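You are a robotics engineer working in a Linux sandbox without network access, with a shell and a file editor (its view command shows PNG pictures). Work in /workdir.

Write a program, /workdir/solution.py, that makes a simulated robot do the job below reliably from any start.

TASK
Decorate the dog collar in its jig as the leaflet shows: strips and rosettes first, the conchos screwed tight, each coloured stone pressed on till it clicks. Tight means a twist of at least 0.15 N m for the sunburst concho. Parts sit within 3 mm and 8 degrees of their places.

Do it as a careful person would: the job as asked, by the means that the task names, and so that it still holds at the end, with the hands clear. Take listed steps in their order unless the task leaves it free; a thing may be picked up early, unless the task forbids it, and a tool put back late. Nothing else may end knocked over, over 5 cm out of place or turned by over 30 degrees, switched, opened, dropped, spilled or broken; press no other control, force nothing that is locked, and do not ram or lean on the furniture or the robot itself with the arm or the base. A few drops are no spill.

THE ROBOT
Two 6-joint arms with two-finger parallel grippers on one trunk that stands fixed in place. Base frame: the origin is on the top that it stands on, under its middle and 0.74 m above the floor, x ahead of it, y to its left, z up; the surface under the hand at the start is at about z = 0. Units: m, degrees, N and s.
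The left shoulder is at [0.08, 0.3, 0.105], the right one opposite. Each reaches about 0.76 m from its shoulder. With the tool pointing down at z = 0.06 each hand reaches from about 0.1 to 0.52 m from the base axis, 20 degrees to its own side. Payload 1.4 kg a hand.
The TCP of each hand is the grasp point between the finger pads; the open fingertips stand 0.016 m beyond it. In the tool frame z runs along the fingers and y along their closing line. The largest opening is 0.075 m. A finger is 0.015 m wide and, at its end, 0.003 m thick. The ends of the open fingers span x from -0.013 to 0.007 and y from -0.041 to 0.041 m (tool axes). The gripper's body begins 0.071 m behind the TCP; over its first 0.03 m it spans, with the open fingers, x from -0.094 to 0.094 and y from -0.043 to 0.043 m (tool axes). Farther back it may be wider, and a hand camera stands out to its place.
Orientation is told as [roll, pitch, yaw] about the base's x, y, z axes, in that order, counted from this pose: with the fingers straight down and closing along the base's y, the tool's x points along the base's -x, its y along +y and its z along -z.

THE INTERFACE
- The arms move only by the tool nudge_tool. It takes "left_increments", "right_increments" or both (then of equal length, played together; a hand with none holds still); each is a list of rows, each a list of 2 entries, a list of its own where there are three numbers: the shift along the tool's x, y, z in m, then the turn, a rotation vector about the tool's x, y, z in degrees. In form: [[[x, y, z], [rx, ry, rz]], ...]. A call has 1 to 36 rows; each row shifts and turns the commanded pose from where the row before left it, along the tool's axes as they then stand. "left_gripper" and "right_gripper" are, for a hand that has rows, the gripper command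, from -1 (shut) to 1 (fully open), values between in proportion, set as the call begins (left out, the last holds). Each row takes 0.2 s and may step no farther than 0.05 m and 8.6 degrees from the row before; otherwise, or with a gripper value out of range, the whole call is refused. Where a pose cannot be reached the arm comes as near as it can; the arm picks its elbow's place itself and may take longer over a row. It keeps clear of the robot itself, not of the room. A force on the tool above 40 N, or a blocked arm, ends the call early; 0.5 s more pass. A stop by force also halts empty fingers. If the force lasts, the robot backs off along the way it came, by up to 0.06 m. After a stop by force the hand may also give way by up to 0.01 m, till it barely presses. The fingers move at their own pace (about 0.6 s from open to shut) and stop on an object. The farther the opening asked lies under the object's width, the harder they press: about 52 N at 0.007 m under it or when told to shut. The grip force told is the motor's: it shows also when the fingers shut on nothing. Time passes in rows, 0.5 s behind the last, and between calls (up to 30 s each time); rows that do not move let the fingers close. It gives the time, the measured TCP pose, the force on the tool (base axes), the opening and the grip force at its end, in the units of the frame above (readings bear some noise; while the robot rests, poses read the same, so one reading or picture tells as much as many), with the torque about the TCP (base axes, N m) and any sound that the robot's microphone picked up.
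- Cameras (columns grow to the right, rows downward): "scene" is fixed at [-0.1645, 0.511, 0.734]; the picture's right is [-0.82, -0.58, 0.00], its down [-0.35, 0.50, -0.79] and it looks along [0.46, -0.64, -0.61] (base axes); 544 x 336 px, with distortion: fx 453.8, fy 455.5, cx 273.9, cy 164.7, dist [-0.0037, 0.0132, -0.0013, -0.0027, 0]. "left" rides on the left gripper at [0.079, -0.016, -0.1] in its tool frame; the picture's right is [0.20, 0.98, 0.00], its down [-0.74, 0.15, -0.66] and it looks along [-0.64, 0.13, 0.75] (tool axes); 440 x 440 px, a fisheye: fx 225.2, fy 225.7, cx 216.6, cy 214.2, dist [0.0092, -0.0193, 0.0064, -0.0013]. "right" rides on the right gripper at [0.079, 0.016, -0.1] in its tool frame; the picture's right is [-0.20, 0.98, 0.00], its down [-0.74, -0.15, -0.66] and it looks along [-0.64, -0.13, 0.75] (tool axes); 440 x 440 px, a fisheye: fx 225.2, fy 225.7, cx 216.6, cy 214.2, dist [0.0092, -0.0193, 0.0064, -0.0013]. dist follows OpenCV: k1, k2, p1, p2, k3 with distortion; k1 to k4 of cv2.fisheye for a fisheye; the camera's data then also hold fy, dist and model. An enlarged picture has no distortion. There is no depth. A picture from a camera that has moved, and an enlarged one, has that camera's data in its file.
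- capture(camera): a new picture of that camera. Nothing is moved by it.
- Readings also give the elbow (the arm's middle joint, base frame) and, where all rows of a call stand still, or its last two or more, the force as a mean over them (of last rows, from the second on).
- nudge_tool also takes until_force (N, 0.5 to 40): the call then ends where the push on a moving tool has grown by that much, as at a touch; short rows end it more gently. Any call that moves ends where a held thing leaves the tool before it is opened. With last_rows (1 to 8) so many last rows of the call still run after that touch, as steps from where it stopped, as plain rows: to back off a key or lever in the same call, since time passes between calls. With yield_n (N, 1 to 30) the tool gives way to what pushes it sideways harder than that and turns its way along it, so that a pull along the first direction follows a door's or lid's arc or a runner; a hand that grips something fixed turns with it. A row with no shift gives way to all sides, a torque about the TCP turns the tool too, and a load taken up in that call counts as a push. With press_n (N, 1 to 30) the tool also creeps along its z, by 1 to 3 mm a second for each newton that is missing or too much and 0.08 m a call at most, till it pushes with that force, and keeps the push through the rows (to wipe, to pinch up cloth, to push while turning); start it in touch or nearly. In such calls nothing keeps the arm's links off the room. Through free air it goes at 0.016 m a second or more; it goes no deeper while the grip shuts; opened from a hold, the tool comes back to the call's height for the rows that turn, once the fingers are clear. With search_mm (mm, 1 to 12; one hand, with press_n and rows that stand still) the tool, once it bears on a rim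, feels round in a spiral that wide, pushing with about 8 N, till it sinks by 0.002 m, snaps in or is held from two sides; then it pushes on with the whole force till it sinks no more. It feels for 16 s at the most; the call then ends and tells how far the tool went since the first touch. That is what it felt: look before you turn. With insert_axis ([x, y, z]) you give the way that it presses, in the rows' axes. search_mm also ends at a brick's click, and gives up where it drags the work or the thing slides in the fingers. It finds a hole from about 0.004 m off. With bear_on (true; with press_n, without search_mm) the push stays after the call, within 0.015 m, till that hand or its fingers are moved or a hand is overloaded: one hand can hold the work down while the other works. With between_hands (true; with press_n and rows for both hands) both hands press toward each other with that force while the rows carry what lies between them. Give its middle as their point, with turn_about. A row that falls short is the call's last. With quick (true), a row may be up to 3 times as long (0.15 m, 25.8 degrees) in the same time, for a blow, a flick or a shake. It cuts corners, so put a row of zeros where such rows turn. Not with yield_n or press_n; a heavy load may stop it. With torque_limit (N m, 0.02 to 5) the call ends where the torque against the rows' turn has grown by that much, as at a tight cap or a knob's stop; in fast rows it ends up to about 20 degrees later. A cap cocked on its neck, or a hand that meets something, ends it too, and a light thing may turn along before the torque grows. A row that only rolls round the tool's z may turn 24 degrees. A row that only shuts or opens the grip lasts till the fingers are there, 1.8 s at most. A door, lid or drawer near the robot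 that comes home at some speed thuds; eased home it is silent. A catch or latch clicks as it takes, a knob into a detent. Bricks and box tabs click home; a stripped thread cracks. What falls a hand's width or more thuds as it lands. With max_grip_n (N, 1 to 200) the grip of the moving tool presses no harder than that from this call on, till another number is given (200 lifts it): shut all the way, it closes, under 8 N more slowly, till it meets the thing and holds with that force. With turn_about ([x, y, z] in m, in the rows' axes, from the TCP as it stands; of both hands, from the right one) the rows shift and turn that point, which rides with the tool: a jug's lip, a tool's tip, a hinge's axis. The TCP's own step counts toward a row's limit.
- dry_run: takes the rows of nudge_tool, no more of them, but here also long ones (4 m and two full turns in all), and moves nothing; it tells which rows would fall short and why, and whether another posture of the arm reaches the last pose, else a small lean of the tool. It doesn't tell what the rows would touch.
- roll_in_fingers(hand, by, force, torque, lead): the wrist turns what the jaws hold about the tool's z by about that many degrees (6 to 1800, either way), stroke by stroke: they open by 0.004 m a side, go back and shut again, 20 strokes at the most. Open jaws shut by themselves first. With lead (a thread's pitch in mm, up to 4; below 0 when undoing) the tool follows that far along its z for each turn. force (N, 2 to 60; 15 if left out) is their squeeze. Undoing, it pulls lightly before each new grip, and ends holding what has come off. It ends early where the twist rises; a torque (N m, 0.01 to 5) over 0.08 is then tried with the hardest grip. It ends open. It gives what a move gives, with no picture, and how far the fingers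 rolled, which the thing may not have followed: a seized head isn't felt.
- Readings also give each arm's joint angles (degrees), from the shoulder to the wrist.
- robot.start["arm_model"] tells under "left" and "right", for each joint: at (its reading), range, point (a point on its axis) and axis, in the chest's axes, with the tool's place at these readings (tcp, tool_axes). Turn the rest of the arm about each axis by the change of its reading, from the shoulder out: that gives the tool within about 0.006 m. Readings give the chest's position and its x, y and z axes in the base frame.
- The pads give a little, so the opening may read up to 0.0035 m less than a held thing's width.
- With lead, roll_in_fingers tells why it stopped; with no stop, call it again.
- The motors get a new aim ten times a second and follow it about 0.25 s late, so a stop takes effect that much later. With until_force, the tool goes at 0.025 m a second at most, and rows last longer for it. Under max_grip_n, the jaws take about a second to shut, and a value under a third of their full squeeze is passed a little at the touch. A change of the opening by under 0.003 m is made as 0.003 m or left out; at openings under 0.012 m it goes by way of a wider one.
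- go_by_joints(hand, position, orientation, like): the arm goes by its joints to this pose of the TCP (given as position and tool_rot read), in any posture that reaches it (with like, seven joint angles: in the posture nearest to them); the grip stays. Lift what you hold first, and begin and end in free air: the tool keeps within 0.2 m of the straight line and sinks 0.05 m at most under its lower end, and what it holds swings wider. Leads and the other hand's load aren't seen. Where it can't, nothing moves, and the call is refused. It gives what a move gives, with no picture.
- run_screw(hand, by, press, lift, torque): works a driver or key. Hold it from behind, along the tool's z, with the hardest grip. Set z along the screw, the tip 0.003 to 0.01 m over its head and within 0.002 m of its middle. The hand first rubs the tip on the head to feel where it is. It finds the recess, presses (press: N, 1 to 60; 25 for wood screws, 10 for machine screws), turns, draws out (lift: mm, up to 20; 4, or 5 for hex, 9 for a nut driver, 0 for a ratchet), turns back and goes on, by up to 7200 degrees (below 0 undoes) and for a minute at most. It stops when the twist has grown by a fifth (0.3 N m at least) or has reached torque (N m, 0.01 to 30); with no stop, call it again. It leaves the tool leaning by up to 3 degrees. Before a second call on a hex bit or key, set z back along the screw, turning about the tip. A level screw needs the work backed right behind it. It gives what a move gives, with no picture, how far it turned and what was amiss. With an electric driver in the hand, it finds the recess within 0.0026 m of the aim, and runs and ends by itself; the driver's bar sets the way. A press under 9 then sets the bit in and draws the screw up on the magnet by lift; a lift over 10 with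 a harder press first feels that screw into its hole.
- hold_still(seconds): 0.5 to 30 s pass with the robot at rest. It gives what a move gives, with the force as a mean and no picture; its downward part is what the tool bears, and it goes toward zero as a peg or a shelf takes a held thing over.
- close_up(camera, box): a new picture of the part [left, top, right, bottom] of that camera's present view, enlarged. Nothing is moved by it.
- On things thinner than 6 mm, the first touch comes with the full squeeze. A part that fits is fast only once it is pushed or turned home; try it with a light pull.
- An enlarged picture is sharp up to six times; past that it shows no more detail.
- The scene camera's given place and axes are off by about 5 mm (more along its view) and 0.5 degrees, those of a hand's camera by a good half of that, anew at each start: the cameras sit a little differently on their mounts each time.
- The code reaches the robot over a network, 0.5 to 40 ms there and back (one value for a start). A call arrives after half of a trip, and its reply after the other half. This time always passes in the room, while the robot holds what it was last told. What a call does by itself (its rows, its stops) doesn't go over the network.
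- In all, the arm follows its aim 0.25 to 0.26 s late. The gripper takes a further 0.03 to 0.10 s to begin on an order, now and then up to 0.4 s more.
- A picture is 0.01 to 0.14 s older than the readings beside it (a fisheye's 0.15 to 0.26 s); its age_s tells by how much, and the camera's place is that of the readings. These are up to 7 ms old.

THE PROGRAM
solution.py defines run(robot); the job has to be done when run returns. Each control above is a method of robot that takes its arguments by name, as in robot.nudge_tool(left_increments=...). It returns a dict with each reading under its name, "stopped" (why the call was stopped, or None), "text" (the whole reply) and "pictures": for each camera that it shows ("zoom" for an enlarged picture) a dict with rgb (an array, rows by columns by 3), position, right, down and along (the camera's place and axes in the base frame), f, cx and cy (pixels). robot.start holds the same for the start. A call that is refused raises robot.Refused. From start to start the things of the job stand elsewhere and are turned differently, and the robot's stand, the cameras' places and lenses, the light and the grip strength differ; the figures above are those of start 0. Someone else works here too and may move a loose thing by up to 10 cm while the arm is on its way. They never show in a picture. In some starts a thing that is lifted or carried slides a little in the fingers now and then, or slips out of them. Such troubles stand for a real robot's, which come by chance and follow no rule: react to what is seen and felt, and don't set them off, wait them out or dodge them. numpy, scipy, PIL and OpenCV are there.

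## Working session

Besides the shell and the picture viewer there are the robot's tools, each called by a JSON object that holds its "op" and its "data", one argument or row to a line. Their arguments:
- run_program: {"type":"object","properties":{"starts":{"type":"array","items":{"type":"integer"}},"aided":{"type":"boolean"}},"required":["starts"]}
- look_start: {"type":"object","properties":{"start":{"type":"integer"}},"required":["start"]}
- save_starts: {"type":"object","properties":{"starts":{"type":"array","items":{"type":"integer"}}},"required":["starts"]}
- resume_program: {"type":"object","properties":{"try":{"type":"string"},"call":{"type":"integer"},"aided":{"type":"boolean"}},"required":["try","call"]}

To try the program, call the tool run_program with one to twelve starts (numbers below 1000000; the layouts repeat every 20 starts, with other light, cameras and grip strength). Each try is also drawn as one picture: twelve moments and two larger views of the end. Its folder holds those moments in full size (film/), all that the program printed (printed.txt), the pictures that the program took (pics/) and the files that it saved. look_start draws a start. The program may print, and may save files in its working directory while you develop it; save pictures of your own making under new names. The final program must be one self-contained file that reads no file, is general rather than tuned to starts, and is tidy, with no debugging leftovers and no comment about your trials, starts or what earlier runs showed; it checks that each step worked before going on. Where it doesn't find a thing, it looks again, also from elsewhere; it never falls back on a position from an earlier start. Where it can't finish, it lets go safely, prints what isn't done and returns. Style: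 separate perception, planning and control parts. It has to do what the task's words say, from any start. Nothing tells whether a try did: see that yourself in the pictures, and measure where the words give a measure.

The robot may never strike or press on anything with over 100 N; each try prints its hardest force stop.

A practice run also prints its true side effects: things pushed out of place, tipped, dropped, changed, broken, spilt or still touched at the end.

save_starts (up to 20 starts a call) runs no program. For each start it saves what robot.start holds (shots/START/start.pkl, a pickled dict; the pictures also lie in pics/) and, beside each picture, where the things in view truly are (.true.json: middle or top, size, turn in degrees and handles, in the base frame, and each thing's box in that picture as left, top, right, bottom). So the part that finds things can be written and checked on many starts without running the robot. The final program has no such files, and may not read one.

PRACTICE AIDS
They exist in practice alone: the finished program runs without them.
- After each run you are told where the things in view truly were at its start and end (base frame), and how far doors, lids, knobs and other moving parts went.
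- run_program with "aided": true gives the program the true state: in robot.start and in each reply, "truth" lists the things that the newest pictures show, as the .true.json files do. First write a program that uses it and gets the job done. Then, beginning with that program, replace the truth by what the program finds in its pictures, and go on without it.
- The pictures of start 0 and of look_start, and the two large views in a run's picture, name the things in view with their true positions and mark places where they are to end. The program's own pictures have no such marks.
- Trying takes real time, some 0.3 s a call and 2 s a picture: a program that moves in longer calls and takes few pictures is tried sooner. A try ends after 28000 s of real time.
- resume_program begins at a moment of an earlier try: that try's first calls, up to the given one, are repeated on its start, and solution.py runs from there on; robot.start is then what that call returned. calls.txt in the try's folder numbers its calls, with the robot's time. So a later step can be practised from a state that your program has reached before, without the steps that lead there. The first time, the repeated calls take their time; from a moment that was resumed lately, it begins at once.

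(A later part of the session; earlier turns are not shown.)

View /workdir/pics/m1.png

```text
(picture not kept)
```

```bash
cd /workdir && cat src/d_parts.py
```

```text
# --------------------------------------------------------------------------------------
# Finding the parts
# --------------------------------------------------------------------------------------

@dataclass(eq=False)
class Part:
    """A part and its pose; misses lists the hands and poses whose grasps at it failed."""

    shape: object
    frame: np.ndarray
    misses: list = field(default_factory=list)

    @property
    def middle(self):
        return apply(self.frame, self.shape.HEIGHT / 2 * UP)

    @property
    def tilt(self):
        return angle_between(self.frame[:3, 2], UP)

    @property
    def solid(self):
        return self.shape.solid.moved(self.frame)

    @property
    def close_up(self):
        """The ball that an enlarged picture of the part has to show."""
        return self.middle, self.shape.SPAN + 12 * MM

    @property
    def spine(self):
        """Points of its underside along its length, no nearer its ends than its sides."""
        half = [0, self.shape.SPAN - self.shape.RADIUS, 0]
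        return apply(self.frame, np.outer(np.linspace(-1, 1, 21), half))

    def local(self, eye, up):
        return apply(inverse(self.frame), eye), up @ self.frame[:3, :3]

    def edges(self, eye, up):
        return self.shape.edges(*self.local(eye, up)).moved(self.frame)


def name_colours(features, names):
    """For each pixel's features, the index of the nearest of these colours of the palette."""
    palette = colour_features([PALETTE[name] for name in names])
    return np.linalg.norm((features[..., None, :] - palette) * [0.45, 1, 0.6], axis=-1).argmin(-1)


class TopView:
    """The wide picture of a look laid flat on the table, with each cell's colour named."""

    SPACING, LEVEL, RANGE = 2 * MM, 12 * MM, 0.34
    GRID = level_grid((-0.22, 0.32), (-0.45, 0.37), SPACING, LEVEL)
    GROUND = colour_features(Bench.paint(GRID))
    # For each kind of part: its colours, half the width and length of the patch that they
    # fill, and the least score of such a patch.
    PATCHES = {"strip": (["black"], 10 * MM, 40 * MM, 0.45),
               "rosette": (["red", "teal"], 15 * MM, 15 * MM, 0.55),
               "concho": (["silver", "white"], 11 * MM, 11 * MM, 0.5),
               "stone": (["red", "blue", "white", "silver", "brass"], 6 * MM, 6 * MM, 0.3)}

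    def __init__(self, look, base):
        self.look, picture = look, look.pictures[0]
        self.shown = self.shows(self.GRID) & ~self.robot(base)
        view = colour_features(picture.sample(picture.project(look.local(self.GRID))))
        view -= np.median((view - self.GROUND)[self.shown], axis=0)
        self.colours = np.array(list(PALETTE))[name_colours(view, PALETTE)]
        pale = np.isin(self.colours, ["white", "silver"]) & self.shown
        striking = np.isin(self.colours, ["red", "blue", "teal", "black"])
        self.free = self.shown & (striking | (self.stands_out(view) & ~self.fittings()
                                              & ~(pale & self.sheets(pale))))

    def robot(self, base):
        """The cells that the robot stands on, and those behind it."""
        x, y, _ = np.moveaxis(apply(inverse(base), self.GRID), -1, 0)
        feet = (x < 0.112) & (np.abs(np.abs(y) - 0.3) < 0.12)
        return (x < 0.03) | (np.hypot(x, y) < 0.07) | feet

    def shows(self, points):
        look, picture = self.look, self.look.pictures[0]
        shown = (picture.shows(picture.project(look.local(points)))
                 & (np.linalg.norm(points - look.eye, axis=-1) < self.RANGE))
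        shown[shown] = ~look.hidden(points[shown], 3 * MM)
        return shown

    def fittings(self):
        """The cells that show the jig's rim, the buckle, a pin or a post."""
        strap = (Bench.TROUGH[0], (-0.24, Bench.BUCKLE[1][0]))
        fixed = within(self.GRID, Bench.JIG, 4 * MM) & ~within(self.GRID, strap, -3 * MM)
        for y in Collar.PINS + Collar.POSTS:
            ray = np.array([0, y, 0.019]) - self.look.eye
            cell = self.look.eye + ray * (self.LEVEL - self.look.eye[2]) / ray[2]
            fixed |= np.linalg.norm(self.GRID - cell, axis=-1) < 7 * MM
        return fixed

    def sheets(self, pale):
        """The pale areas that are too wide for a part: the leaflet, or a glare."""
        share = cv2.blur((pale | ~self.shown).astype(np.float32), (19, 19))
        return cv2.dilate(((share > 0.8) & pale).astype(np.uint8), np.ones((25, 25))) > 0

    def stands_out(self, view):
        """The cells that differ from the ground about them more than shade and glare do."""
        excess = np.clip(128 + 40 * (view - self.GROUND), 0, 255).astype(np.uint8)
        nearest = distance_transform_edt(~self.shown, return_distances=False, return_indices=True)
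        ground = cv2.medianBlur(excess[tuple(nearest)], 25)
        return np.linalg.norm((excess / 40 - ground / 40) * [0.7, 1, 0.7], axis=-1) > 0.3

    def cover(self, part):
        """Leaves out the cells that show a known part."""
        near = ((np.linalg.norm(self.GRID - part.middle, axis=-1) < part.shape.SPAN + 0.04)
                & np.isin(self.colours, self.PATCHES[part.shape.name][0]))
        self.free[near] &= ~part.solid.hides(self.look.eye, 2 * self.GRID[near] - self.look.eye,
                                             2 * MM)

    def blobs(self):
        """The patches that could be parts, the largest kind first: kind, place and yaw."""
        def mean(mask, kernel):
            return cv2.filter2D(mask.astype(np.float32), -1, kernel / np.float32(kernel.sum()),
                                borderType=cv2.BORDER_CONSTANT)

        def from_line(offsets, half, yaw):
            offsets = np.abs(offsets @ rotation(yaw * UP))
            return np.hypot(offsets[..., 0], np.maximum(offsets[..., 1] - half, 0))

        found = []
        for kind, (colours, width, length, least) in self.PATCHES.items():
            coloured = np.isin(self.colours, colours) & self.free
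            span = (-length - 14 * MM, length + 15 * MM)
            cells, scores = level_grid(span, span, self.SPACING, 0), []
            yaws = np.arange(-90, 90, 10) * DEG if length > width else [0.0]
            for yaw in yaws:
                outside = from_line(cells, length - width, yaw) - width
                inside, around = outside < 0.1 * MM, np.abs(outside - 8.5 * MM) < 2 * MM
                clutter = mean(coloured, around) / np.maximum(mean(self.shown, around), 0.1)
                scores.append((mean(coloured, inside) - 1.5 * clutter)
                              * (mean(self.shown, inside) > 0.9))
            score, best = np.max(scores, axis=0), np.argmax(scores, axis=0)
            while score.max() > least:
                at = np.unravel_index(score.argmax(), score.shape)
                place, yaw = self.GRID[at], yaws[best[at]]
                for _ in range(3):
                    patch = from_line(self.GRID - place, length - width, yaw) < width + 6 * MM
                    place = self.GRID[patch & coloured].mean(0)
                found.append((kind, place, yaw))
                score[from_line(self.GRID - place, 2 * (length - width), yaw) < 2.4 * width] = 0
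                score[at] = 0
                self.free &= ~patch
        return found


def colour_at(look, points, names):
    """Which of the named colours the sharpest picture shows at these points; the last if none."""
    seen = np.array(list(PALETTE))[name_colours(look.features(points), PALETTE)]
    best = max(names[:-1], key=lambda name: (seen == name).sum())
    return best if (seen == best).mean() > 0.15 else names[-1]


def is_brass(look, points):
    _, warmth, redness = np.median(look.features(points), axis=0)
    return warmth > 0.55 and redness < 0.6


def is_fluted(look, part):
    """Whether a concho's wall, if it shines, shows the stripes that no plain bright edge has."""
    wall = part.shape.lit_wall(*part.local(look.eye, look.up))
    if len(wall) < 8:
        return True
    left, middle, right = (look.features(apply(part.frame, wall @ rotation(turn * DEG * UP)))[:, 0]
                           for turn in (-8, 0, 8))
    return np.median(np.abs(left + right - 2 * middle)) > 0.07


def face_fits(look, part):
    """Whether the part turns a face to the camera that bears it out: a stone's by its colour."""
    rise = unit(apply(inverse(part.frame), look.eye))[2]
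    if part.shape.name == "concho":
        return abs(rise) > 0.55 or is_fluted(look, part)
    if part.shape.name != "stone":
        return abs(rise) > 0.25
    if rise < -0.4:
        return is_brass(look, apply(part.frame, circle(1.2 * MM, 0.0, 12)))
    dome = apply(part.frame, circle(3 * MM, 11.5 * MM, 24))
    return rise < 0.2 or (colour_at(look, dome, Stone.COLOURS) == part.shape.colour
                          and not is_brass(look, dome))


def fit_part(look, part, covariance, reaches):
    """The part as the look shows it, sought from its given pose, and the fit."""
    fit = fit_edges([look], partial(part.edges, up=look.up), part.middle, covariance,
                    np.array(reaches) * MM)
    return Part(part.shape, fit.motion @ part.frame), fit


def best_fit(look, parts, covariance, reaches):
    """The best of the fits from these poses, and from where a repeating pattern may mislead."""
    def best_of(starts, steps, reaches):
        return max((fit_part(look, Part(shape, start.frame @ step), covariance, reaches)
                    for start, step in product(starts, steps)),
                   key=lambda found: found[1].score * (1.0 if face_fits(look, found[0]) else 0.5))

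    shape = parts[0].shape
    shares = (0, -1 / 3, 1 / 3) if 0 < shape.period < np.pi else (0,)
    part, fit = best_of(parts, [pose(axes=rotation(share * shape.period * UP)) for share in shares],
                        reaches)
    if shape.name == "strip":
        slides = [pose([0, count * STITCH, 0]) for count in range(-4, 5)]
        return best_of([part], slides, reaches[-4:])
    return part, fit


def identify(look, kind, place, yaw):
    """The part of that kind near the place, however it lies; None if there is none."""
    disc = place + np.vstack([circle(radius * MM, 0, 3 * radius) for radius in range(1, 8)])
    shape = {"strip": Strip, "concho": Concho,
             "rosette": lambda: Rosette(colour_at(look, disc, ("red", "teal"))),
             "stone": lambda: Stone(colour_at(look, disc, Stone.COLOURS))}[kind]()

    def starts(tilts, shifts, swings=(0,)):
        turns = [rotation((yaw + swing * DEG) * UP) @ rotation(tilt * DEG * axis)
                 for swing in swings for tilt, count in tilts
                 for axis in circle(1.0, 0.0, count, np.pi / 2)]
        return [Part(shape, pose(place + shift, turn) @ pose(-shape.HEIGHT / 2 * UP))
                for turn, shift in product(turns, shifts)]

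    middle = [np.zeros(3)]
    if kind == "strip":
        shifts = np.outer([0, -6, 6, -14, 14], rotation(yaw * UP)[:, 1]) * MM
        rounds = [starts([(0, 1)], shifts[:3]), starts([(0, 1), (10, 4), (32, 2)], shifts),
                  starts([(0, 1), (10, 4), (24, 2)], shifts[:3], (-8, 8))]
    else:
        tilts = {"stone": [(35, 6), (90, 10), (145, 6), (180, 1)], "rosette": [(20, 4)],
                 "concho": [(30, 6), (65, 8), (90, 12), (115, 8), (150, 4), (180, 1)]}[kind]
        rounds = [starts([(0, 1)], middle),
                  starts([(0, 1)], circle(3 * MM, 0, 4)) + starts(tilts, middle)]
    doubt, best = spread(4 * MM, [8 * DEG, 8 * DEG, 12 * DEG]), []
    for parts in rounds:
        part, fit = best_fit(look, best + parts, doubt, (5, 3.5, 2.5, 1.5, 1, 0.6, 0.4))
        best = [part]
        if fit.support > 0.78 and face_fits(look, part):
            break
    return part if fit.score > 0.42 and face_fits(look, part) else None


def farther_by_size(look, part):
    """How much farther from the camera the part seems by its size in the picture."""
    sized, fit = fit_part(look, part, spread(2 * MM, 0.3 * DEG), (1.5, 1, 0.6, 0.4, 0.3))
    return (sized.middle - part.middle) @ unit(part.middle - look.eye) * (fit.support > 0.3)


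def along_sight(look, part, farther):
    return Part(part.shape, shifted(part.frame, farther * unit(part.middle - look.eye)))


def find_held(look, held):
    """The part in the fingers anew; the look and the part's pose are in the tool's frame.

    A stone's outline tells little of its tilt and depth. The tilt is kept unless it has
    slid; the depth comes from its size and from its lying midway between the pads.
    """
    stone, sight = held.shape.name == "stone", unit(held.middle - look.eye)
    doubt, fine = spread(0.8 * MM, [1.5 * DEG, 2 * DEG, 3 * DEG]), (1, 0.6, 0.4, 0.3)
    if stone:
        doubt, fine = spread(1.5 * MM, 0.5 * DEG), (1, 0.8, 0.8)
        doubt[:3, :3] -= 0.999 * (1.5 * MM) ** 2 * np.outer(sight, sight)
    found, fit = best_fit(look, [held], doubt, (3, 2, *fine))
    if fit.support < 0.55 or np.linalg.norm(found.middle - held.middle) > 2 * MM:
        slides = [motion(np.array([x * MM, 0, z * MM, 0, turn, 0]), held.middle)
                  for x, z, turn in product((0, -4, 4), (0, 3), (0, -0.3, 0.3))]
        starts = [Part(held.shape, slide @ held.frame) for slide in slides]
        doubt = spread([1.5 * MM, 0.7 * MM, 2 * MM], [1.5 * DEG, 10 * DEG, 3 * DEG])
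        slid, other = best_fit(look, starts, doubt, (4, 2.5, 1.5, *fine))
        plain_to_see = (np.linalg.norm(np.cross(slid.middle - held.middle, sight)) > 1 * MM
                        or angle_between(slid.frame[:3, 2], held.frame[:3, 2]) > 7 * DEG)
        if other.support > fit.support + 0.1 and (plain_to_see or not stone):
            found, fit = slid, other
    if stone:
        cues = [farther_by_size(look, found), -found.middle[1] / unit(found.middle - look.eye)[1]]
        found = along_sight(look, found, 0.7 * np.clip(cues, -4 * MM, 4 * MM).mean())
    return found if fit.support > 0.3 else None


class Scene:
    """What is known to lie where: the loose parts, the collar and its filled seats."""

    TABLE = Hull.box((-1, 1), (-1, 1), 0.0)
    ALIKE = {"stone": ["concho"], "concho": ["stone"]}

    def __init__(self, base):
        self.base, self.seats = base, leaflet_steps()
        self.bench, self.collar = Bench(), Collar()
        self.collar_pose = np.eye(4)
        self.loose, self.filled = [], []

    @property
    def open_seats(self):
        return [seat for seat in self.seats if seat not in self.filled]

    def seated(self, seat):
        return Part(seat.shape, self.collar_pose @ seat.frame)

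    def is_on(self, part, seat):
        """Whether the part sits over the seat's pin, at whatever depth."""
        offset = inverse(self.seated(seat).frame) @ part.frame
        askew = part.shape.name == "strip" and abs(wrapped(yaw_of(offset), np.pi)) > 4 * DEG
        return (np.linalg.norm(offset[:2, 3]) < 2.2 * MM and part.tilt < 10 * DEG and not askew
                and part.frame[2, 3] < seat.entry - 0.5 * MM)

    def has_room(self, part):
        """Whether the part can lie there: its middle is inside no floor and no fastened part."""
        solids = self.floors() + [placed.solid for placed in self.placed()]
        return all(solid.distance(part.middle[None])[0] > -1 * MM for solid in solids)

    def next_for(self, seat):
        """The loose parts of which one is to be taken next for the seat.

        First come those in its way, then one that is on its pin, then any that may suit it.
        """
        solid = self.seated(seat).solid
        suiting = [part for part in self.loose if seat.takes(part.shape)
                   or part.shape.name == seat.shape.name == "stone" and part.tilt > 100 * DEG]
        begun = [part for part in suiting if self.is_on(part, seat)]
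        in_the_way = [part for part in self.loose if part not in begun and len(part.misses) < 4
                      and solid.distance(part.spine).min() < part.shape.RADIUS + 12 * MM]
        return in_the_way or begun or suiting

    def note(self, part):
        """Takes the part for a loose one, instead of any like it that was thought to lie there."""
        self.loose = [other for other in self.loose if other.shape.name != part.shape.name
                      or np.linalg.norm(other.middle - part.middle) > part.shape.RADIUS] + [part]
        return part

    def placed(self):
        return [self.seated(seat) for seat in self.filled]

    def floors(self):
        return [self.TABLE] + self.bench.floors

    def solids(self, without=None):
        spikes = self.bench.spikes + [pin.solid.moved(self.collar_pose) for pin in self.collar.pins]
        return self.floors() + spikes + [part.solid for part in self.loose + self.placed()
                                         if part is not without]

    def on_collar(self, edges, eye, covers):
        """Edges of the collar at their place on the bench, but for those that seats' parts hide."""
        edges = edges.moved(self.collar_pose)
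        for seat in covers:
            edges = edges[~self.seated(seat).solid.hides(eye, edges.points, 0.2 * MM)]
        return edges

    def landmarks(self, eye):
        """The bench's edges, and the pins as near their usual places as the collar must be."""
        along = self.collar_pose[1, 3]
        pins = self.on_collar(self.collar.pin_edges(eye), eye, self.filled)
        return self.bench.edges(eye) + pins.moved(pose([0, np.clip(along, -MM, MM) - along, 0]))

    def find_collar(self, look, y):
        """Notes how the collar, which is loose in the jig, lies about y.

        Its stitches repeat, so the pins and the parts on them tell first which is which.
        """
        eye, known = look.eye, self.collar_pose
        near = [seat for seat in self.filled if abs(seat.y - y) < 0.11]
        stitches = self.collar.stitches[np.abs(self.collar.stitches.points[:, 1] - y) < 0.05]
        stitches = self.on_collar(stitches, eye, near)
        pins = self.on_collar(self.collar.pin_edges(eye), eye, self.filled)
        outlines = [self.on_collar(seat.shape.outline(apply(inverse(seat.frame), eye))
                                   .moved(seat.frame), eye, near[index + 1:])
                    for index, seat in enumerate(near) if seat.shape.name != "rosette"]
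        marks = Edges.join([pins, stitches[np.abs(stitches.along[:, 1]) > 0.5], *outlines])

        def fit_from(start, edges, shift, reaches):
            fit = fit_edges([look], lambda _: edges.moved(start), np.array([0, y, Collar.TOP]),
                            spread(shift, 0.4 * DEG), np.array(reaches) * MM)
            return fit.support, fit.motion @ start

        _, rough = max((fit_from(start, marks, [1 * MM, 2 * MM, 1 * MM], (3, 2, 1.2, 0.8, 0.6))
                        for start in (np.eye(4), inverse(known))), key=lambda tried: tried[0])
        support, fine = max((fit_from(shifted(rough, [0, phase * MM, 0]), stitches + pins, 0.7 * MM,
                                      (1, 0.6, 0.4, 0.3, 0.2)) for phase in (0, -1.3, 1.3)),
                            key=lambda tried: tried[0])
        if support > 0.3:
            self.collar_pose = fine @ known
        return support

    def find_on(self, look, seat):
        """The part that the look shows on the seat's pin, or None."""
        part, doubt = self.seated(seat), spread([seat.shape.PLAY, seat.shape.PLAY, 2 * MM], 2 * DEG)
        starts = [Part(part.shape, shifted(part.frame, rise * UP)) for rise in (0, 3 * MM)]
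        part, fit = best_fit(look, starts, doubt, (3, 2, 1, 0.5, 0.3, 0.2))
        return part if fit.support > 0.42 and self.is_on(part, seat) else None

    def find_threaded(self, look, part):
        """A concho or stone that was left on its pin, as the look shows it there; else None."""
        for seat in self.open_seats:
            if seat.base and seat.shape.name == part.shape.name and self.is_on(part, seat):
                self.find_collar(look, seat.y)
                found = self.find_on(look, seat)
                return found and Part(part.shape, found.frame)
        return None

    def rest(self, look, part):
        """The part, moved along the line of sight onto the thing that it lies on."""
        shape = part.shape
        rise = np.hypot(shape.RADIUS * part.frame[2, 0], shape.SPAN * part.frame[2, 1])
        flat = part.tilt < np.pi / 2 and rise < 1.5 * MM
        if flat:
            upright = rotation_vector(turn_onto(part.frame[:3, 2], UP))
            part = Part(shape, motion(np.r_[0, 0, 0, upright], part.middle) @ part.frame)
        corners = part.solid.corners
        core = np.vstack([part.middle + 0.7 * (corners - part.middle), part.middle])
        lowest = corners[corners[:, 2].argmin()]
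        feet = part.spine if flat else lowest[None]
        ray = (part.middle - look.eye) / (part.middle - look.eye)[2]

        def misfit(solid):
            shift = ray * (solid.top - lowest[2])
            afloat = max(0.0, solid.distance(feet + shift).min())
            sunk = max(0.0, *(-floor.distance(core + shift).min() for floor in self.floors()))
            return 2 * afloat + 2 * sunk + 0.3 * abs(shift[2])

        under = min(self.solids(), key=misfit)
        if misfit(under) > 4 * MM:
            return part
        part = Part(shape, shifted(part.frame, ray * (under.top - lowest[2])))
        tilt = 0.2 * DEG if flat else 2 * DEG
        doubt = spread([1.5 * MM, 1.5 * MM, 0.05 * MM], [tilt, tilt, 3 * DEG])
        part = fit_part(look, part, doubt, (1.5, 0.8, 0.5, 0.3, 0.2))[0]
        if flat and Bench.height(part.middle, 0.03) == 0:
            # Away from the bench's edges the camera's height is less sure.
            farther = farther_by_size(look, part)
            part = along_sight(look, part, farther - np.clip(farther, -2.2 * MM, 1.5 * MM))
        return part

    def discover(self, look, kind, place, yaw):
        """Notes the part that the look's last picture shows at the place, if there is one."""
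        tries = [(look, name) for name in (kind, *self.ALIKE.get(kind, ()))]
        beside_jig = within(place, Bench.JIG, 0.025) and not within(place, Bench.JIG, -5 * MM)
        if kind == "stone" and beside_jig:
            jig = Hull.box(*Bench.JIG), inverse(look.camera)
            tries.insert(1, (Look(look.pictures, look.camera, look.blockers + [jig]), kind))
        for view, name in tries:
            part = identify(view, name, place, yaw)
            part = part and self.rest(view, part)
            if part and self.has_room(part):
                return self.note(part)
        return None

    def refresh(self, look, part):
        """Finds a loose part anew in a look that enlarges it; forgets it if it is gone."""
        self.loose.remove(part)
        doubt = spread(3 * MM, 5 * DEG)
        found, fit = best_fit(look, [part], doubt, (4, 2.5, 1.5, 1, 0.6, 0.4, 0.3))
        found = self.find_threaded(look, part) or (
            fit.support > 0.7 and face_fits(look, found) and self.rest(look, found))
        if not (found and self.has_room(found)):
            found = self.discover(look, part.shape.name, part.middle, yaw_of(part.frame))
            if found is None or found.shape.name != part.shape.name:
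                return False
            self.loose.remove(found)
        part.shape, part.frame = found.shape, found.frame
        self.loose.append(part)
        return True

    def update(self, look, enlarge, sure=None):
        """Takes in a wide picture; enlarge(point, radius) adds a closer one to the look."""
        view = TopView(look, self.base)
        for part in self.placed():
            view.cover(part)
        blobs = view.blobs()
        beyond = np.array([2 * place - look.eye for _, place, _ in blobs]).reshape(-1, 3)
        for part in [part for part in self.loose if part is not sure]:
            missing = not part.solid.hides(look.eye, beyond, 1 * MM).any()
            if part in self.loose and missing and view.shows(part.solid.corners).all():
                self.refresh(enlarge(*part.close_up), part)
        for (kind, place, yaw), far in zip(blobs, beyond):
            if not any(part.solid.hides(look.eye, far[None], 3 * MM)[0] for part in self.loose):
                self.discover(enlarge(place, 0.065 if kind == "strip" else 0.03), kind, place, yaw)
```

```bash
cd /workdir && cat src/e_plan.py
```

```text
# ======================================================================================
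# Planning
# ======================================================================================

def cheapest(options, further_cost, limit):
    """The (cost, option) that costs least with its further cost, which is found only at need.

    further_cost(option, allowance) gives that cost and the option as it is to be told.
    """
    best = (limit, None)
    for cost, option in sorted(options, key=lambda pair: pair[0]):
        if cost >= best[0]:
            break
        more, option = further_cost(option, best[0] - cost)
        if cost + more < best[0]:
            best = (cost + more, option)
    return best


def tool_axes(yaw, pitch=0.0, roll=0.0):
    """Fingers down, turned about the vertical, then about the closing line and across it."""
    return rotation(yaw * UP) @ rotation([0, pitch, 0]) @ rotation([roll, 0, 0]) @ TOOL_DOWN


def tool_yaw(tool):
    return yaw_of(tool @ pose(axes=TOOL_DOWN))


def is_near(tool, other, angle):
    """Whether the one pose is about over the other and turned from it by less than the angle."""
    step = difference(tool, other)
    return np.linalg.norm(step[:2]) < 0.015 and np.linalg.norm(step[3:]) < angle


def between_pads(held):
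    """The part as the pads will hold it: midway between them and square to them."""
    frame, across = held.frame, np.array([0.0, 1.0, 0.0])
    square = turn_onto(frame[:3, 2], frame[:3, 2] * (1 - across))
    if held.shape.name == "strip":
        square = turn_onto(frame[:3, 0], across * np.sign(frame[1, 0]))
    twist = np.r_[-held.middle * across, rotation_vector(square)]
    return Part(held.shape, motion(twist, held.middle) @ frame, held.misses)


@dataclass
class Grasp:
    """A way to take a part; grip is the part's pose in the tool's frame."""

    hand: object
    part: Part
    grip: np.ndarray
    opening: float

    @property
    def tool(self):
        return self.part.frame @ inverse(self.grip)


class Planner:
    """Chooses grasps, places and routes that the arms reach and that keep clear of things.

    A cost of 1 is a small drawback, one of 10 as bad as putting a part down in between.
    """

    CRUISE, LANE, SPARE = 0.075, 0.09, 5 * MM
    # A part is seated at no more tilt in the fingers; a straighter elbow holds the tool badly.
    MOST_TILT, STRAIGHT_ELBOW = 12 * DEG, 58 * DEG
    PITCHES = np.array([0, 6, -6, 12, -12, 20, -20, 28, -28, 35, -35, 40, -40, 44, -44]) * DEG
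    # The leaflets lean back behind the board; nothing of them stands before this plane.
    LEAFLET = (np.array([0.24, 0.0, 0.0]), unit([-1.0, 0.0, 0.58]))
    # How far the fingertips reach past the middle of a part's wall, the best first.
    DEPTHS = {"stone": (0.6, -0.2, -1.0), "concho": (0.8, -0.2, -1.2),
              "rosette": (2.0, 1.2, 0.6), "strip": (1.5, 1.0, 0.6)}

    def __init__(self, scene, hands):
        self.scene, self.hands = scene, hands
        self.working, self.balked = hands[0], []

    # ---- what a pose costs

    def heading(self, hand, point):
        return unit((point - apply(hand.model.base, hand.chain.points[0])) * [1, 1, 0])

    def span(self, hand, point):
        """How far the point lies from the arm's foot."""
        return np.linalg.norm(apply(inverse(hand.model.base), point)[:2] - hand.chain.points[0, :2])

    def crowding(self, hand, joints):
        """The cost of coming near the leaflets, the other hand and the robot's own body."""
        tool, told = hand.model.tool(joints), hand.chain.forward(joints)
        wrist = apply(tool, Gripper.WRIST)
        bulk = np.vstack([apply(tool, np.vstack([Gripper.PALM, Gripper.CAMERA, Gripper.TIP * UP])),
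                          wrist + 0.08 * self.heading(hand, wrist)])
        leaflet = ((bulk - self.LEAFLET[0]) @ self.LEAFLET[1]).min()
        idle = next(other for other in self.hands if other is not hand)
        aside = self.parking(idle) if idle is self.working else idle.tool
        other = Gripper.BODY.distance(apply(inverse(aside), bulk)).min()
        foot = hand.chain.points[0, :2]
        palm = apply(told, Gripper.skin(0.04))[:, :2]
        lens = apply(told, hand.model.mount[:3, 3])[:2]
        body = min(np.linalg.norm(palm[:-1] - foot, axis=1).min() - 0.052,
                   np.linalg.norm(lens - foot) - 0.09, np.linalg.norm(palm, axis=1).min() - 0.055)
        lacks = [(6 * MM - leaflet) / (5 * MM), (0.05 - other) / (6 * MM),
                 (5 * MM - body) / (2 * MM)]
        return (np.maximum(lacks, 0.0) ** 2).sum()

    def reach_cost(self, hand, tool, rise):
        """The cost of the arm's postures from this pose to one that much higher."""
        joints = hand.model.joints_for(tool)
        above = None if joints is None else hand.model.joints_for(shifted(tool, rise * UP), joints)
        margin = -1 if above is None else min(hand.chain.margin(joints), hand.chain.margin(above))
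        if margin < 1.5 * DEG:
            return np.inf
        balks = sum(owner is hand and is_near(tool, goal, 30 * DEG) for owner, goal in self.balked)
        stretch = max(0.0, self.STRAIGHT_ELBOW - joints[2]) / (7 * DEG)
        cramp = max(0.0, 2 - margin / (3 * DEG))
        return cramp + stretch ** 2 + self.crowding(hand, joints) + 6 * balks

    def touch_cost(self, tool, openings, solids):
        """The cost of the hand's coming near these low things; above them it may come nearer."""
        points = apply(tool, np.vstack([Gripper.skin(opening) for opening in openings]))
        points = points[points[:, 2] < 0.04]
        both = np.vstack([points, points + 3 * MM * UP])
        gaps = np.min([solid.distance(both) for solid in solids], axis=0) / MM
        return 8 * max(0.0, 0.3 - gaps.min()) + 0.6 * max(0.0, 3.3 - gaps[len(points):].min()) ** 2

    def snag_cost(self, grasp, solids):
        """The cost of a thing's lying so close under the part that the fingers may shut on it."""
        low = shifted(grasp.tool, -1.5 * MM * UP)
        wide, shut = (apply(low, Gripper.skin(opening))
                      for opening in (grasp.opening, 2 * grasp.part.shape.RADIUS))
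        return 8 * any(solid.distance(shut).min() < 0 < solid.distance(wide).min()
                       for solid in solids)

    def handicap(self, hand, seat):
        """The cost of this hand's working at the seat: of a long reach and of short strokes."""
        cost = 20 * max(0.0, self.span(hand, seat.frame[:3, 3]) - 0.40)
        if seat.shape.name == "concho":
            first, last = self.sweep(hand, self.usual_grip(seat.shape), seat) or (0.0, 0.0)
            cost += 4 * max(0.0, 150 * DEG / max(first - last, 15 * DEG) - 1)
        return cost

    def hiding_cost(self, hand, tool, part, solids):
        """The cost of things' standing between the hand's camera and the part."""
        eye = apply(tool, hand.model.mount[:3, 3])
        points = part.middle + circle(0.7 * part.shape.RADIUS, 2 * MM, 8)
        hidden = [solid.hides(eye, points, 0.0) for solid in solids if solid.top > points[0, 2]]
        return 25 * np.any(hidden, axis=0).mean() ** 2 if hidden else 0.0

    def solids_near(self, point, without=None):
        return [solid for solid in self.scene.solids(without)
                if solid.distance(point[None])[0] < 0.15]

    # ---- grasps

    def grip_for(self, shape, axes, depth, offset=0.0, along=0.0):
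        """The pose in the tool's frame of a part whose axes there are given."""
        lower_edge = max(0.0, shape.RADIUS * abs(axes[1, 2]) - shape.WAIST + 1.5 * MM)
        point = np.array([offset, 0, Gripper.TIP - depth * MM - lower_edge])
        return pose(point, axes) @ pose([0, -along, -shape.WAIST])

    def usual_grip(self, shape):
        turn = rotation(np.pi / 2 * UP) if shape.name == "strip" else np.eye(3)
        return self.grip_for(shape, TOOL_DOWN @ turn, self.DEPTHS[shape.name][0])

    def approaches(self, hand, part, seat_yaws):
        """The tool's orientations that grip the part by its wall, each with its own cost.

        The hand can be at the part's seat with these yaws; the less it has to turn, the better.
        """
        axis, strip = part.frame[:3, 2], part.shape.name == "strip"
        across = part.frame[:3, 0] if strip else np.cross(UP, axis)
        first = np.arctan2(-across[0], across[1]) if strip or np.linalg.norm(across) > 0.1 else 0.0
        for yaw in wrapped(first + np.arange(0, 360, 180 if strip else 15) * DEG):
            aligned = np.arctan2(axis @ rotation(yaw * UP)[:, 0], axis[2])
            turn = (min(np.abs(wrapped(seat_yaws - yaw)), default=0.0)
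                    + 0.3 * abs(wrapped(yaw - tool_yaw(hand.tool))))
            rolls = (0, -0.1, 0.1) + (-0.25, 0.25, -0.4, 0.4) * strip
            for pitch, roll in product([*self.PITCHES, np.clip(aligned, -0.7, 0.7)], rolls):
                axes = tool_axes(yaw, pitch, roll)
                skew, tilt = abs(axes[:, 1] @ axis), abs(wrapped(aligned - pitch))
                if skew > (0.4 if strip else 0.2):
                    continue
                cost = (0.5 * (pitch / (20 * DEG)) ** 2 + 100 * skew ** 2 + 5 * abs(roll)
                        + 0.3 * (yaw / (90 * DEG)) ** 2 + turn)
                if len(seat_yaws) and tilt < self.MOST_TILT:
                    cost += 1.5 * (tilt / self.MOST_TILT) ** 2
                else:
                    cost += 10 + tilt / (20 * DEG) + max(0.0, tilt - 70 * DEG) / (3 * DEG)
                cost += sum(1 + 3 * (owner is hand and np.trace(missed[:3, :3].T @ axes) > 2.85)
                            for owner, missed in part.misses)
                yield cost, axes

    def grips(self, hand, part, axes):
        """The grasps at this orientation, each with its own cost."""
        shape, strip = part.shape, part.shape.name == "strip"
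        shifts = ([(0, along * MM) for along in (0, -8, 8, -16, 16, -24, 24)] if strip
                  else [(offset * MM, 0) for offset in (0, -2.5, 2.5)])
        for (rank, depth), (offset, along), (narrow, spare) in product(
                enumerate(self.DEPTHS[shape.name]), shifts, ((0, 10 * MM), (0.8, 6 * MM))):
            grip = self.grip_for(shape, axes.T @ part.frame[:3, :3], depth, offset, along)
            grasp = Grasp(hand, part, grip, 2 * shape.RADIUS + spare)
            again = sum(np.linalg.norm((missed - grasp.tool)[:3, 3]) < 4 * MM
                        for _, missed in part.misses if strip)
            off_middle = abs(offset) / (2.5 * MM) + abs(along) / (25 * MM)
            yield 0.8 * rank + off_middle + narrow + 2 * again, grasp

    def is_over(self, grasp, angle):
        """Whether the working hand already hovers where the grasp needs it."""
        return grasp.hand is self.working and is_near(grasp.tool, grasp.hand.tool, angle)

    def grasp(self, seat, inertia=0.0):
        """The best grasp at a known part that is next for the seat, or None.

        inertia is the cost of any grasp for which the working hand has to go elsewhere.
        """
        options, usual = [], self.usual_grip(seat.shape)
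        parts = self.scene.next_for(seat)
        begun = any(self.scene.is_on(part, seat) for part in parts)
        solids = {part: self.solids_near(part.middle, without=part) for part in parts}
        for hand in self.hands:
            yaws = np.array([tool_yaw(self.holding(usual, seat, yaw, seat.height))
                             for _, yaw in self.seatings(hand, usual, seat)])
            handicap = min(self.handicap(hand, seat), np.inf if begun else 5)
            for part in solids:
                far = self.span(hand, part.middle)
                way = np.linalg.norm(part.middle - hand.tool[:3, 3]) + abs(part.middle[1] - seat.y)
                common = handicap + 2 * way + 20 * max(0.0, far - 0.36) + 50 * max(0.0, far - 0.48)
                options += [(common + cost, (hand, part, axes))
                            for cost, axes in self.approaches(hand, part, yaws) if far < 0.56]

        def fingers_cost(grasp, _):
            near, openings = solids[grasp.part], (grasp.opening, 2 * grasp.part.shape.RADIUS)
            return self.touch_cost(grasp.tool, openings, near) + self.snag_cost(grasp, near), grasp

        def further_cost(option, allowance):
            hand, part, axes = option
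            tool = pose(part.middle - (Gripper.TIP + 2 * MM) * axes[:, 2], axes)
            reach = self.reach_cost(hand, tool, part.shape.HEIGHT + 5 * MM)
            if reach < allowance and seat.base:
                reach += self.hiding_cost(hand, tool, part, solids[part])
            grasps = [(reach + cost + inertia * (not self.is_over(grasp, 30 * DEG)), grasp)
                      for cost, grasp in (self.grips(*option) if reach < allowance else ())]
            cost, grasp = cheapest(grasps, fingers_cost, allowance)
            return (np.inf, None) if grasp is None else (cost, grasp)

        return cheapest(options, further_cost, 120)[1]

    # ---- places

    def holding(self, grip, seat, yaw, height):
        """The tool's pose that holds the part over the seat, turned by yaw from its own turn."""
        place = self.scene.seated(seat).frame
        return place @ pose((height - seat.height) * UP, rotation(yaw * UP)) @ inverse(grip)

    def seatings(self, hand, grip, seat):
        """The part's yaws on the seat that the hand can hold, with their costs, anticlockwise."""
        shape = seat.shape
        if angle_between(grip[:3, 2], -UP) > self.MOST_TILT + 4 * DEG:
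            return []
        level = self.holding(grip, seat, 0.0, seat.height)
        ahead = yaw_of(pose(axes=turn_onto([1, 0, 0], self.heading(hand, level[:3, 3]))))
        step = shape.period if shape.name in ("strip", "rosette") else 15 * DEG
        middle = np.round((ahead - tool_yaw(level)) / step)
        solids, found = self.solids_near(level[:3, 3]), []
        for yaw in (middle + np.arange(-np.ceil(2 / step), np.ceil(2 / step) + 1)) * step:
            tool = self.holding(grip, seat, yaw, seat.height + 1 * MM)
            cost = self.reach_cost(hand, tool, seat.entry - seat.height + 5 * MM)
            cost += self.touch_cost(tool, (2 * shape.RADIUS + self.SPARE,), solids)
            if cost < 25 and abs(yaw + tool_yaw(level) - ahead) < 2.2:
                found.append((cost, yaw))
        return found

    def seating(self, hand, seat):
        """The yaw at which to set the held part on its seat, or None."""
        grip = hand.held.frame
        if seat.shape.name == "concho":
            sweep = self.sweep(hand, grip, seat)
            return sweep and sweep[0]

        def turning(yaw):
            turn = tool_yaw(self.holding(grip, seat, yaw, seat.height))
            return abs(wrapped(turn - tool_yaw(hand.tool))) + 0.3 * abs(turn)

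        found = [(cost + turning(yaw), yaw) for cost, yaw in self.seatings(hand, grip, seat)]
        return min(found)[1] if found else None

    def sweep(self, hand, grip, seat, at_seat=False):
        """The first and last yaw of the longest clockwise stroke about the seat, or None.

        A hand that is at the seat already keeps to a stroke that it can turn into.
        """
        runs = []
        for cost, yaw in self.seatings(hand, grip, seat):
            if cost < 3:
                joined = runs and yaw - runs[-1][0] < 16 * DEG
                runs.append((yaw, runs[-1][1] if joined else yaw))
        now = tool_yaw(hand.tool) - tool_yaw(self.holding(grip, seat, 0.0, seat.height))

        def merit(run):
            length = run[0] - run[1]
            return length - 1.5 * at_seat * max(0.0, abs(wrapped(now - np.mean(run))) - length / 2)

        return max(runs, key=merit, default=None)

    def resting_place(self, hand, seat):
        """The tool's pose that sets the held part down, as upright as may be, for the seat."""
        held, scene = hand.held, self.scene
        usual, opening = self.usual_grip(held.shape), 2 * held.shape.RADIUS + self.SPARE
        takers = [other for other in self.hands
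                  if self.seatings(other, self.usual_grip(seat.shape), seat)] or self.hands
        on_board = level_grid((0.08, 0.16), (-0.24, 0.23), 0.02, Bench.BOARD[2]).reshape(-1, 3)
        beside = level_grid((0.08, 0.16), (0.03, 0.09), 0.02, 0.0).reshape(-1, 3)
        spots = np.vstack([on_board, beside + [0, Bench.BOARD[1][1], 0],
                           beside * [1, -1, 1] + [0, Bench.BOARD[1][0], 0]])
        length = np.outer(np.linspace(-1, 1, 9), [0, held.shape.SPAN - held.shape.RADIUS, 0])
        turns = []
        for turn, pitch in product(np.arange(-180, 180, 22.5) * DEG, self.PITCHES):
            axes = tool_axes(tool_yaw(hand.tool) + turn, pitch)
            part = Part(held.shape, pose(axes=axes) @ held.frame)
            if held.shape.name != "strip" or abs(part.frame[1, 1]) > 0.9:
                cost = part.tilt / (6 * DEG) + 0.5 * (pitch / (20 * DEG)) ** 2 + 0.5 * abs(turn)
                turns.append((cost, (axes, part)))
        least = min(cost for cost, _ in turns)
        turns = [(cost - least, turn) for cost, turn in turns]

        def crowded(spot):
            room = min(solid.distance(spot + length + 3 * MM * UP).min() for solid in scene.solids()
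                       if solid.top > spot[2] + 1 * MM) - held.shape.RADIUS
            return (max(0.0, 0.02 - room) / (5 * MM)) ** 2

        def best_turn(spot, allowance):
            solids = self.solids_near(spot)
            grasps = [pose(spot, rotation(yaw * UP)) @ inverse(usual) for yaw in (0, np.pi)]
            taking = min(self.reach_cost(taker, tool, 0.03) for taker in takers for tool in grasps)

            def cost_of(turn, _):
                axes, part = turn
                under = np.r_[part.middle[:2], part.solid.corners[:, 2].min()]
                tool = pose(spot - under, axes)
                cost = self.touch_cost(shifted(tool, 1 * MM * UP), (opening,), solids)
                return cost + self.reach_cost(hand, tool, 0.02), tool

            cost, tool = cheapest(turns, cost_of, allowance - taking)
            return (np.inf, None) if tool is None else (cost + taking, tool)

        ways = 3 * np.linalg.norm(spots - hand.tool[:3, 3], axis=1) + np.abs(spots[:, 1] - seat.y)
        options = [(crowded(spot) + way, spot) for spot, way in zip(spots, ways)]
        return cheapest(options, best_turn, 40)[1]

    # ---- routes and views

    def reachable(self, hand, tool):
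        """The pose, leant outward as far as the arm needs to reach it; None if that fails."""
        axis = np.cross(self.heading(hand, tool[:3, 3]), UP)
        for lean in np.arange(0, 45, 3) * DEG:
            leant = pose(tool[:3, 3], rotation(lean * axis) @ tool[:3, :3])
            joints = hand.model.joints_for(leant)
            if joints is not None and hand.chain.margin(joints) > 1 * DEG:
                return leant
        return None

    def route(self, hand, goal):
        """The poses by way of which the hand goes to the goal; None if it can't."""
        def raised(tool):
            return shifted(tool, max(0.0, self.CRUISE - tool[2, 3]) * UP)

        def in_lane(tool):
            place = np.r_[self.LANE, raised(tool)[1:3, 3]]
            swing = turn_onto(self.heading(hand, tool[:3, 3]), self.heading(hand, place))
            return pose(place, swing @ rotation(tool_yaw(tool) * UP) @ TOOL_DOWN)

        def cost_of(tools, _):
            tools = [self.reachable(hand, tool) for tool in tools]
            if any(tool is None for tool in tools):
                return np.inf, None
            postures = [hand.joints]
            for tool in tools:
                postures += hand.chain.ramp(postures[-1], hand.model.joints_for(tool))
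            return max(self.crowding(hand, joints) for joints in postures), tools

        start = hand.tool
        options = [(0.5 * len(lanes), [raised(start), *map(in_lane, lanes), raised(goal), goal])
                   for lanes in ((), (start,), (goal,), (start, goal))]
        if is_near(goal, start, 20 * DEG):
            options.append((-0.1, [goal]))
        return cheapest(options, cost_of, np.inf)[1]

    def views(self, round_number):
        """Hands and poses from which all of the table is seen; each round looks from elsewhere."""
        aside, nearer = ((0, 0), (0.045, 0.025), (-0.035, -0.02), (0.02, 0.05))[round_number % 4]
        places = ([(0.035, y) for y in (-0.24, -0.08, 0.08, 0.24)]
                  + [(0.13, y) for y in (0.275, 0.165, 0.055, -0.055, -0.165, -0.275)])
        for x, y in places:
            tool = pose([x - nearer, y + aside, 0.15], tool_axes(0.0, -3 * DEG))
            hand = self.hands[int(apply(inverse(self.hands[0].model.base), tool[:3, 3])[1] > 0)]
            for yaw in (0.0, 60 * DEG, -60 * DEG):
                view = self.reachable(hand, tool @ pose(axes=rotation(yaw * UP)))
                if view is not None and self.crowding(hand, hand.model.joints_for(view)) < 6:
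                    yield hand, view
                    break

    def parking(self, hand):
        place = apply(hand.model.base, np.r_[0.25, 1.2 * hand.chain.points[0, 1], 0.14])
        return pose([place[0], np.clip(place[1], -0.37, 0.47), 0.14], TOOL_DOWN)
```

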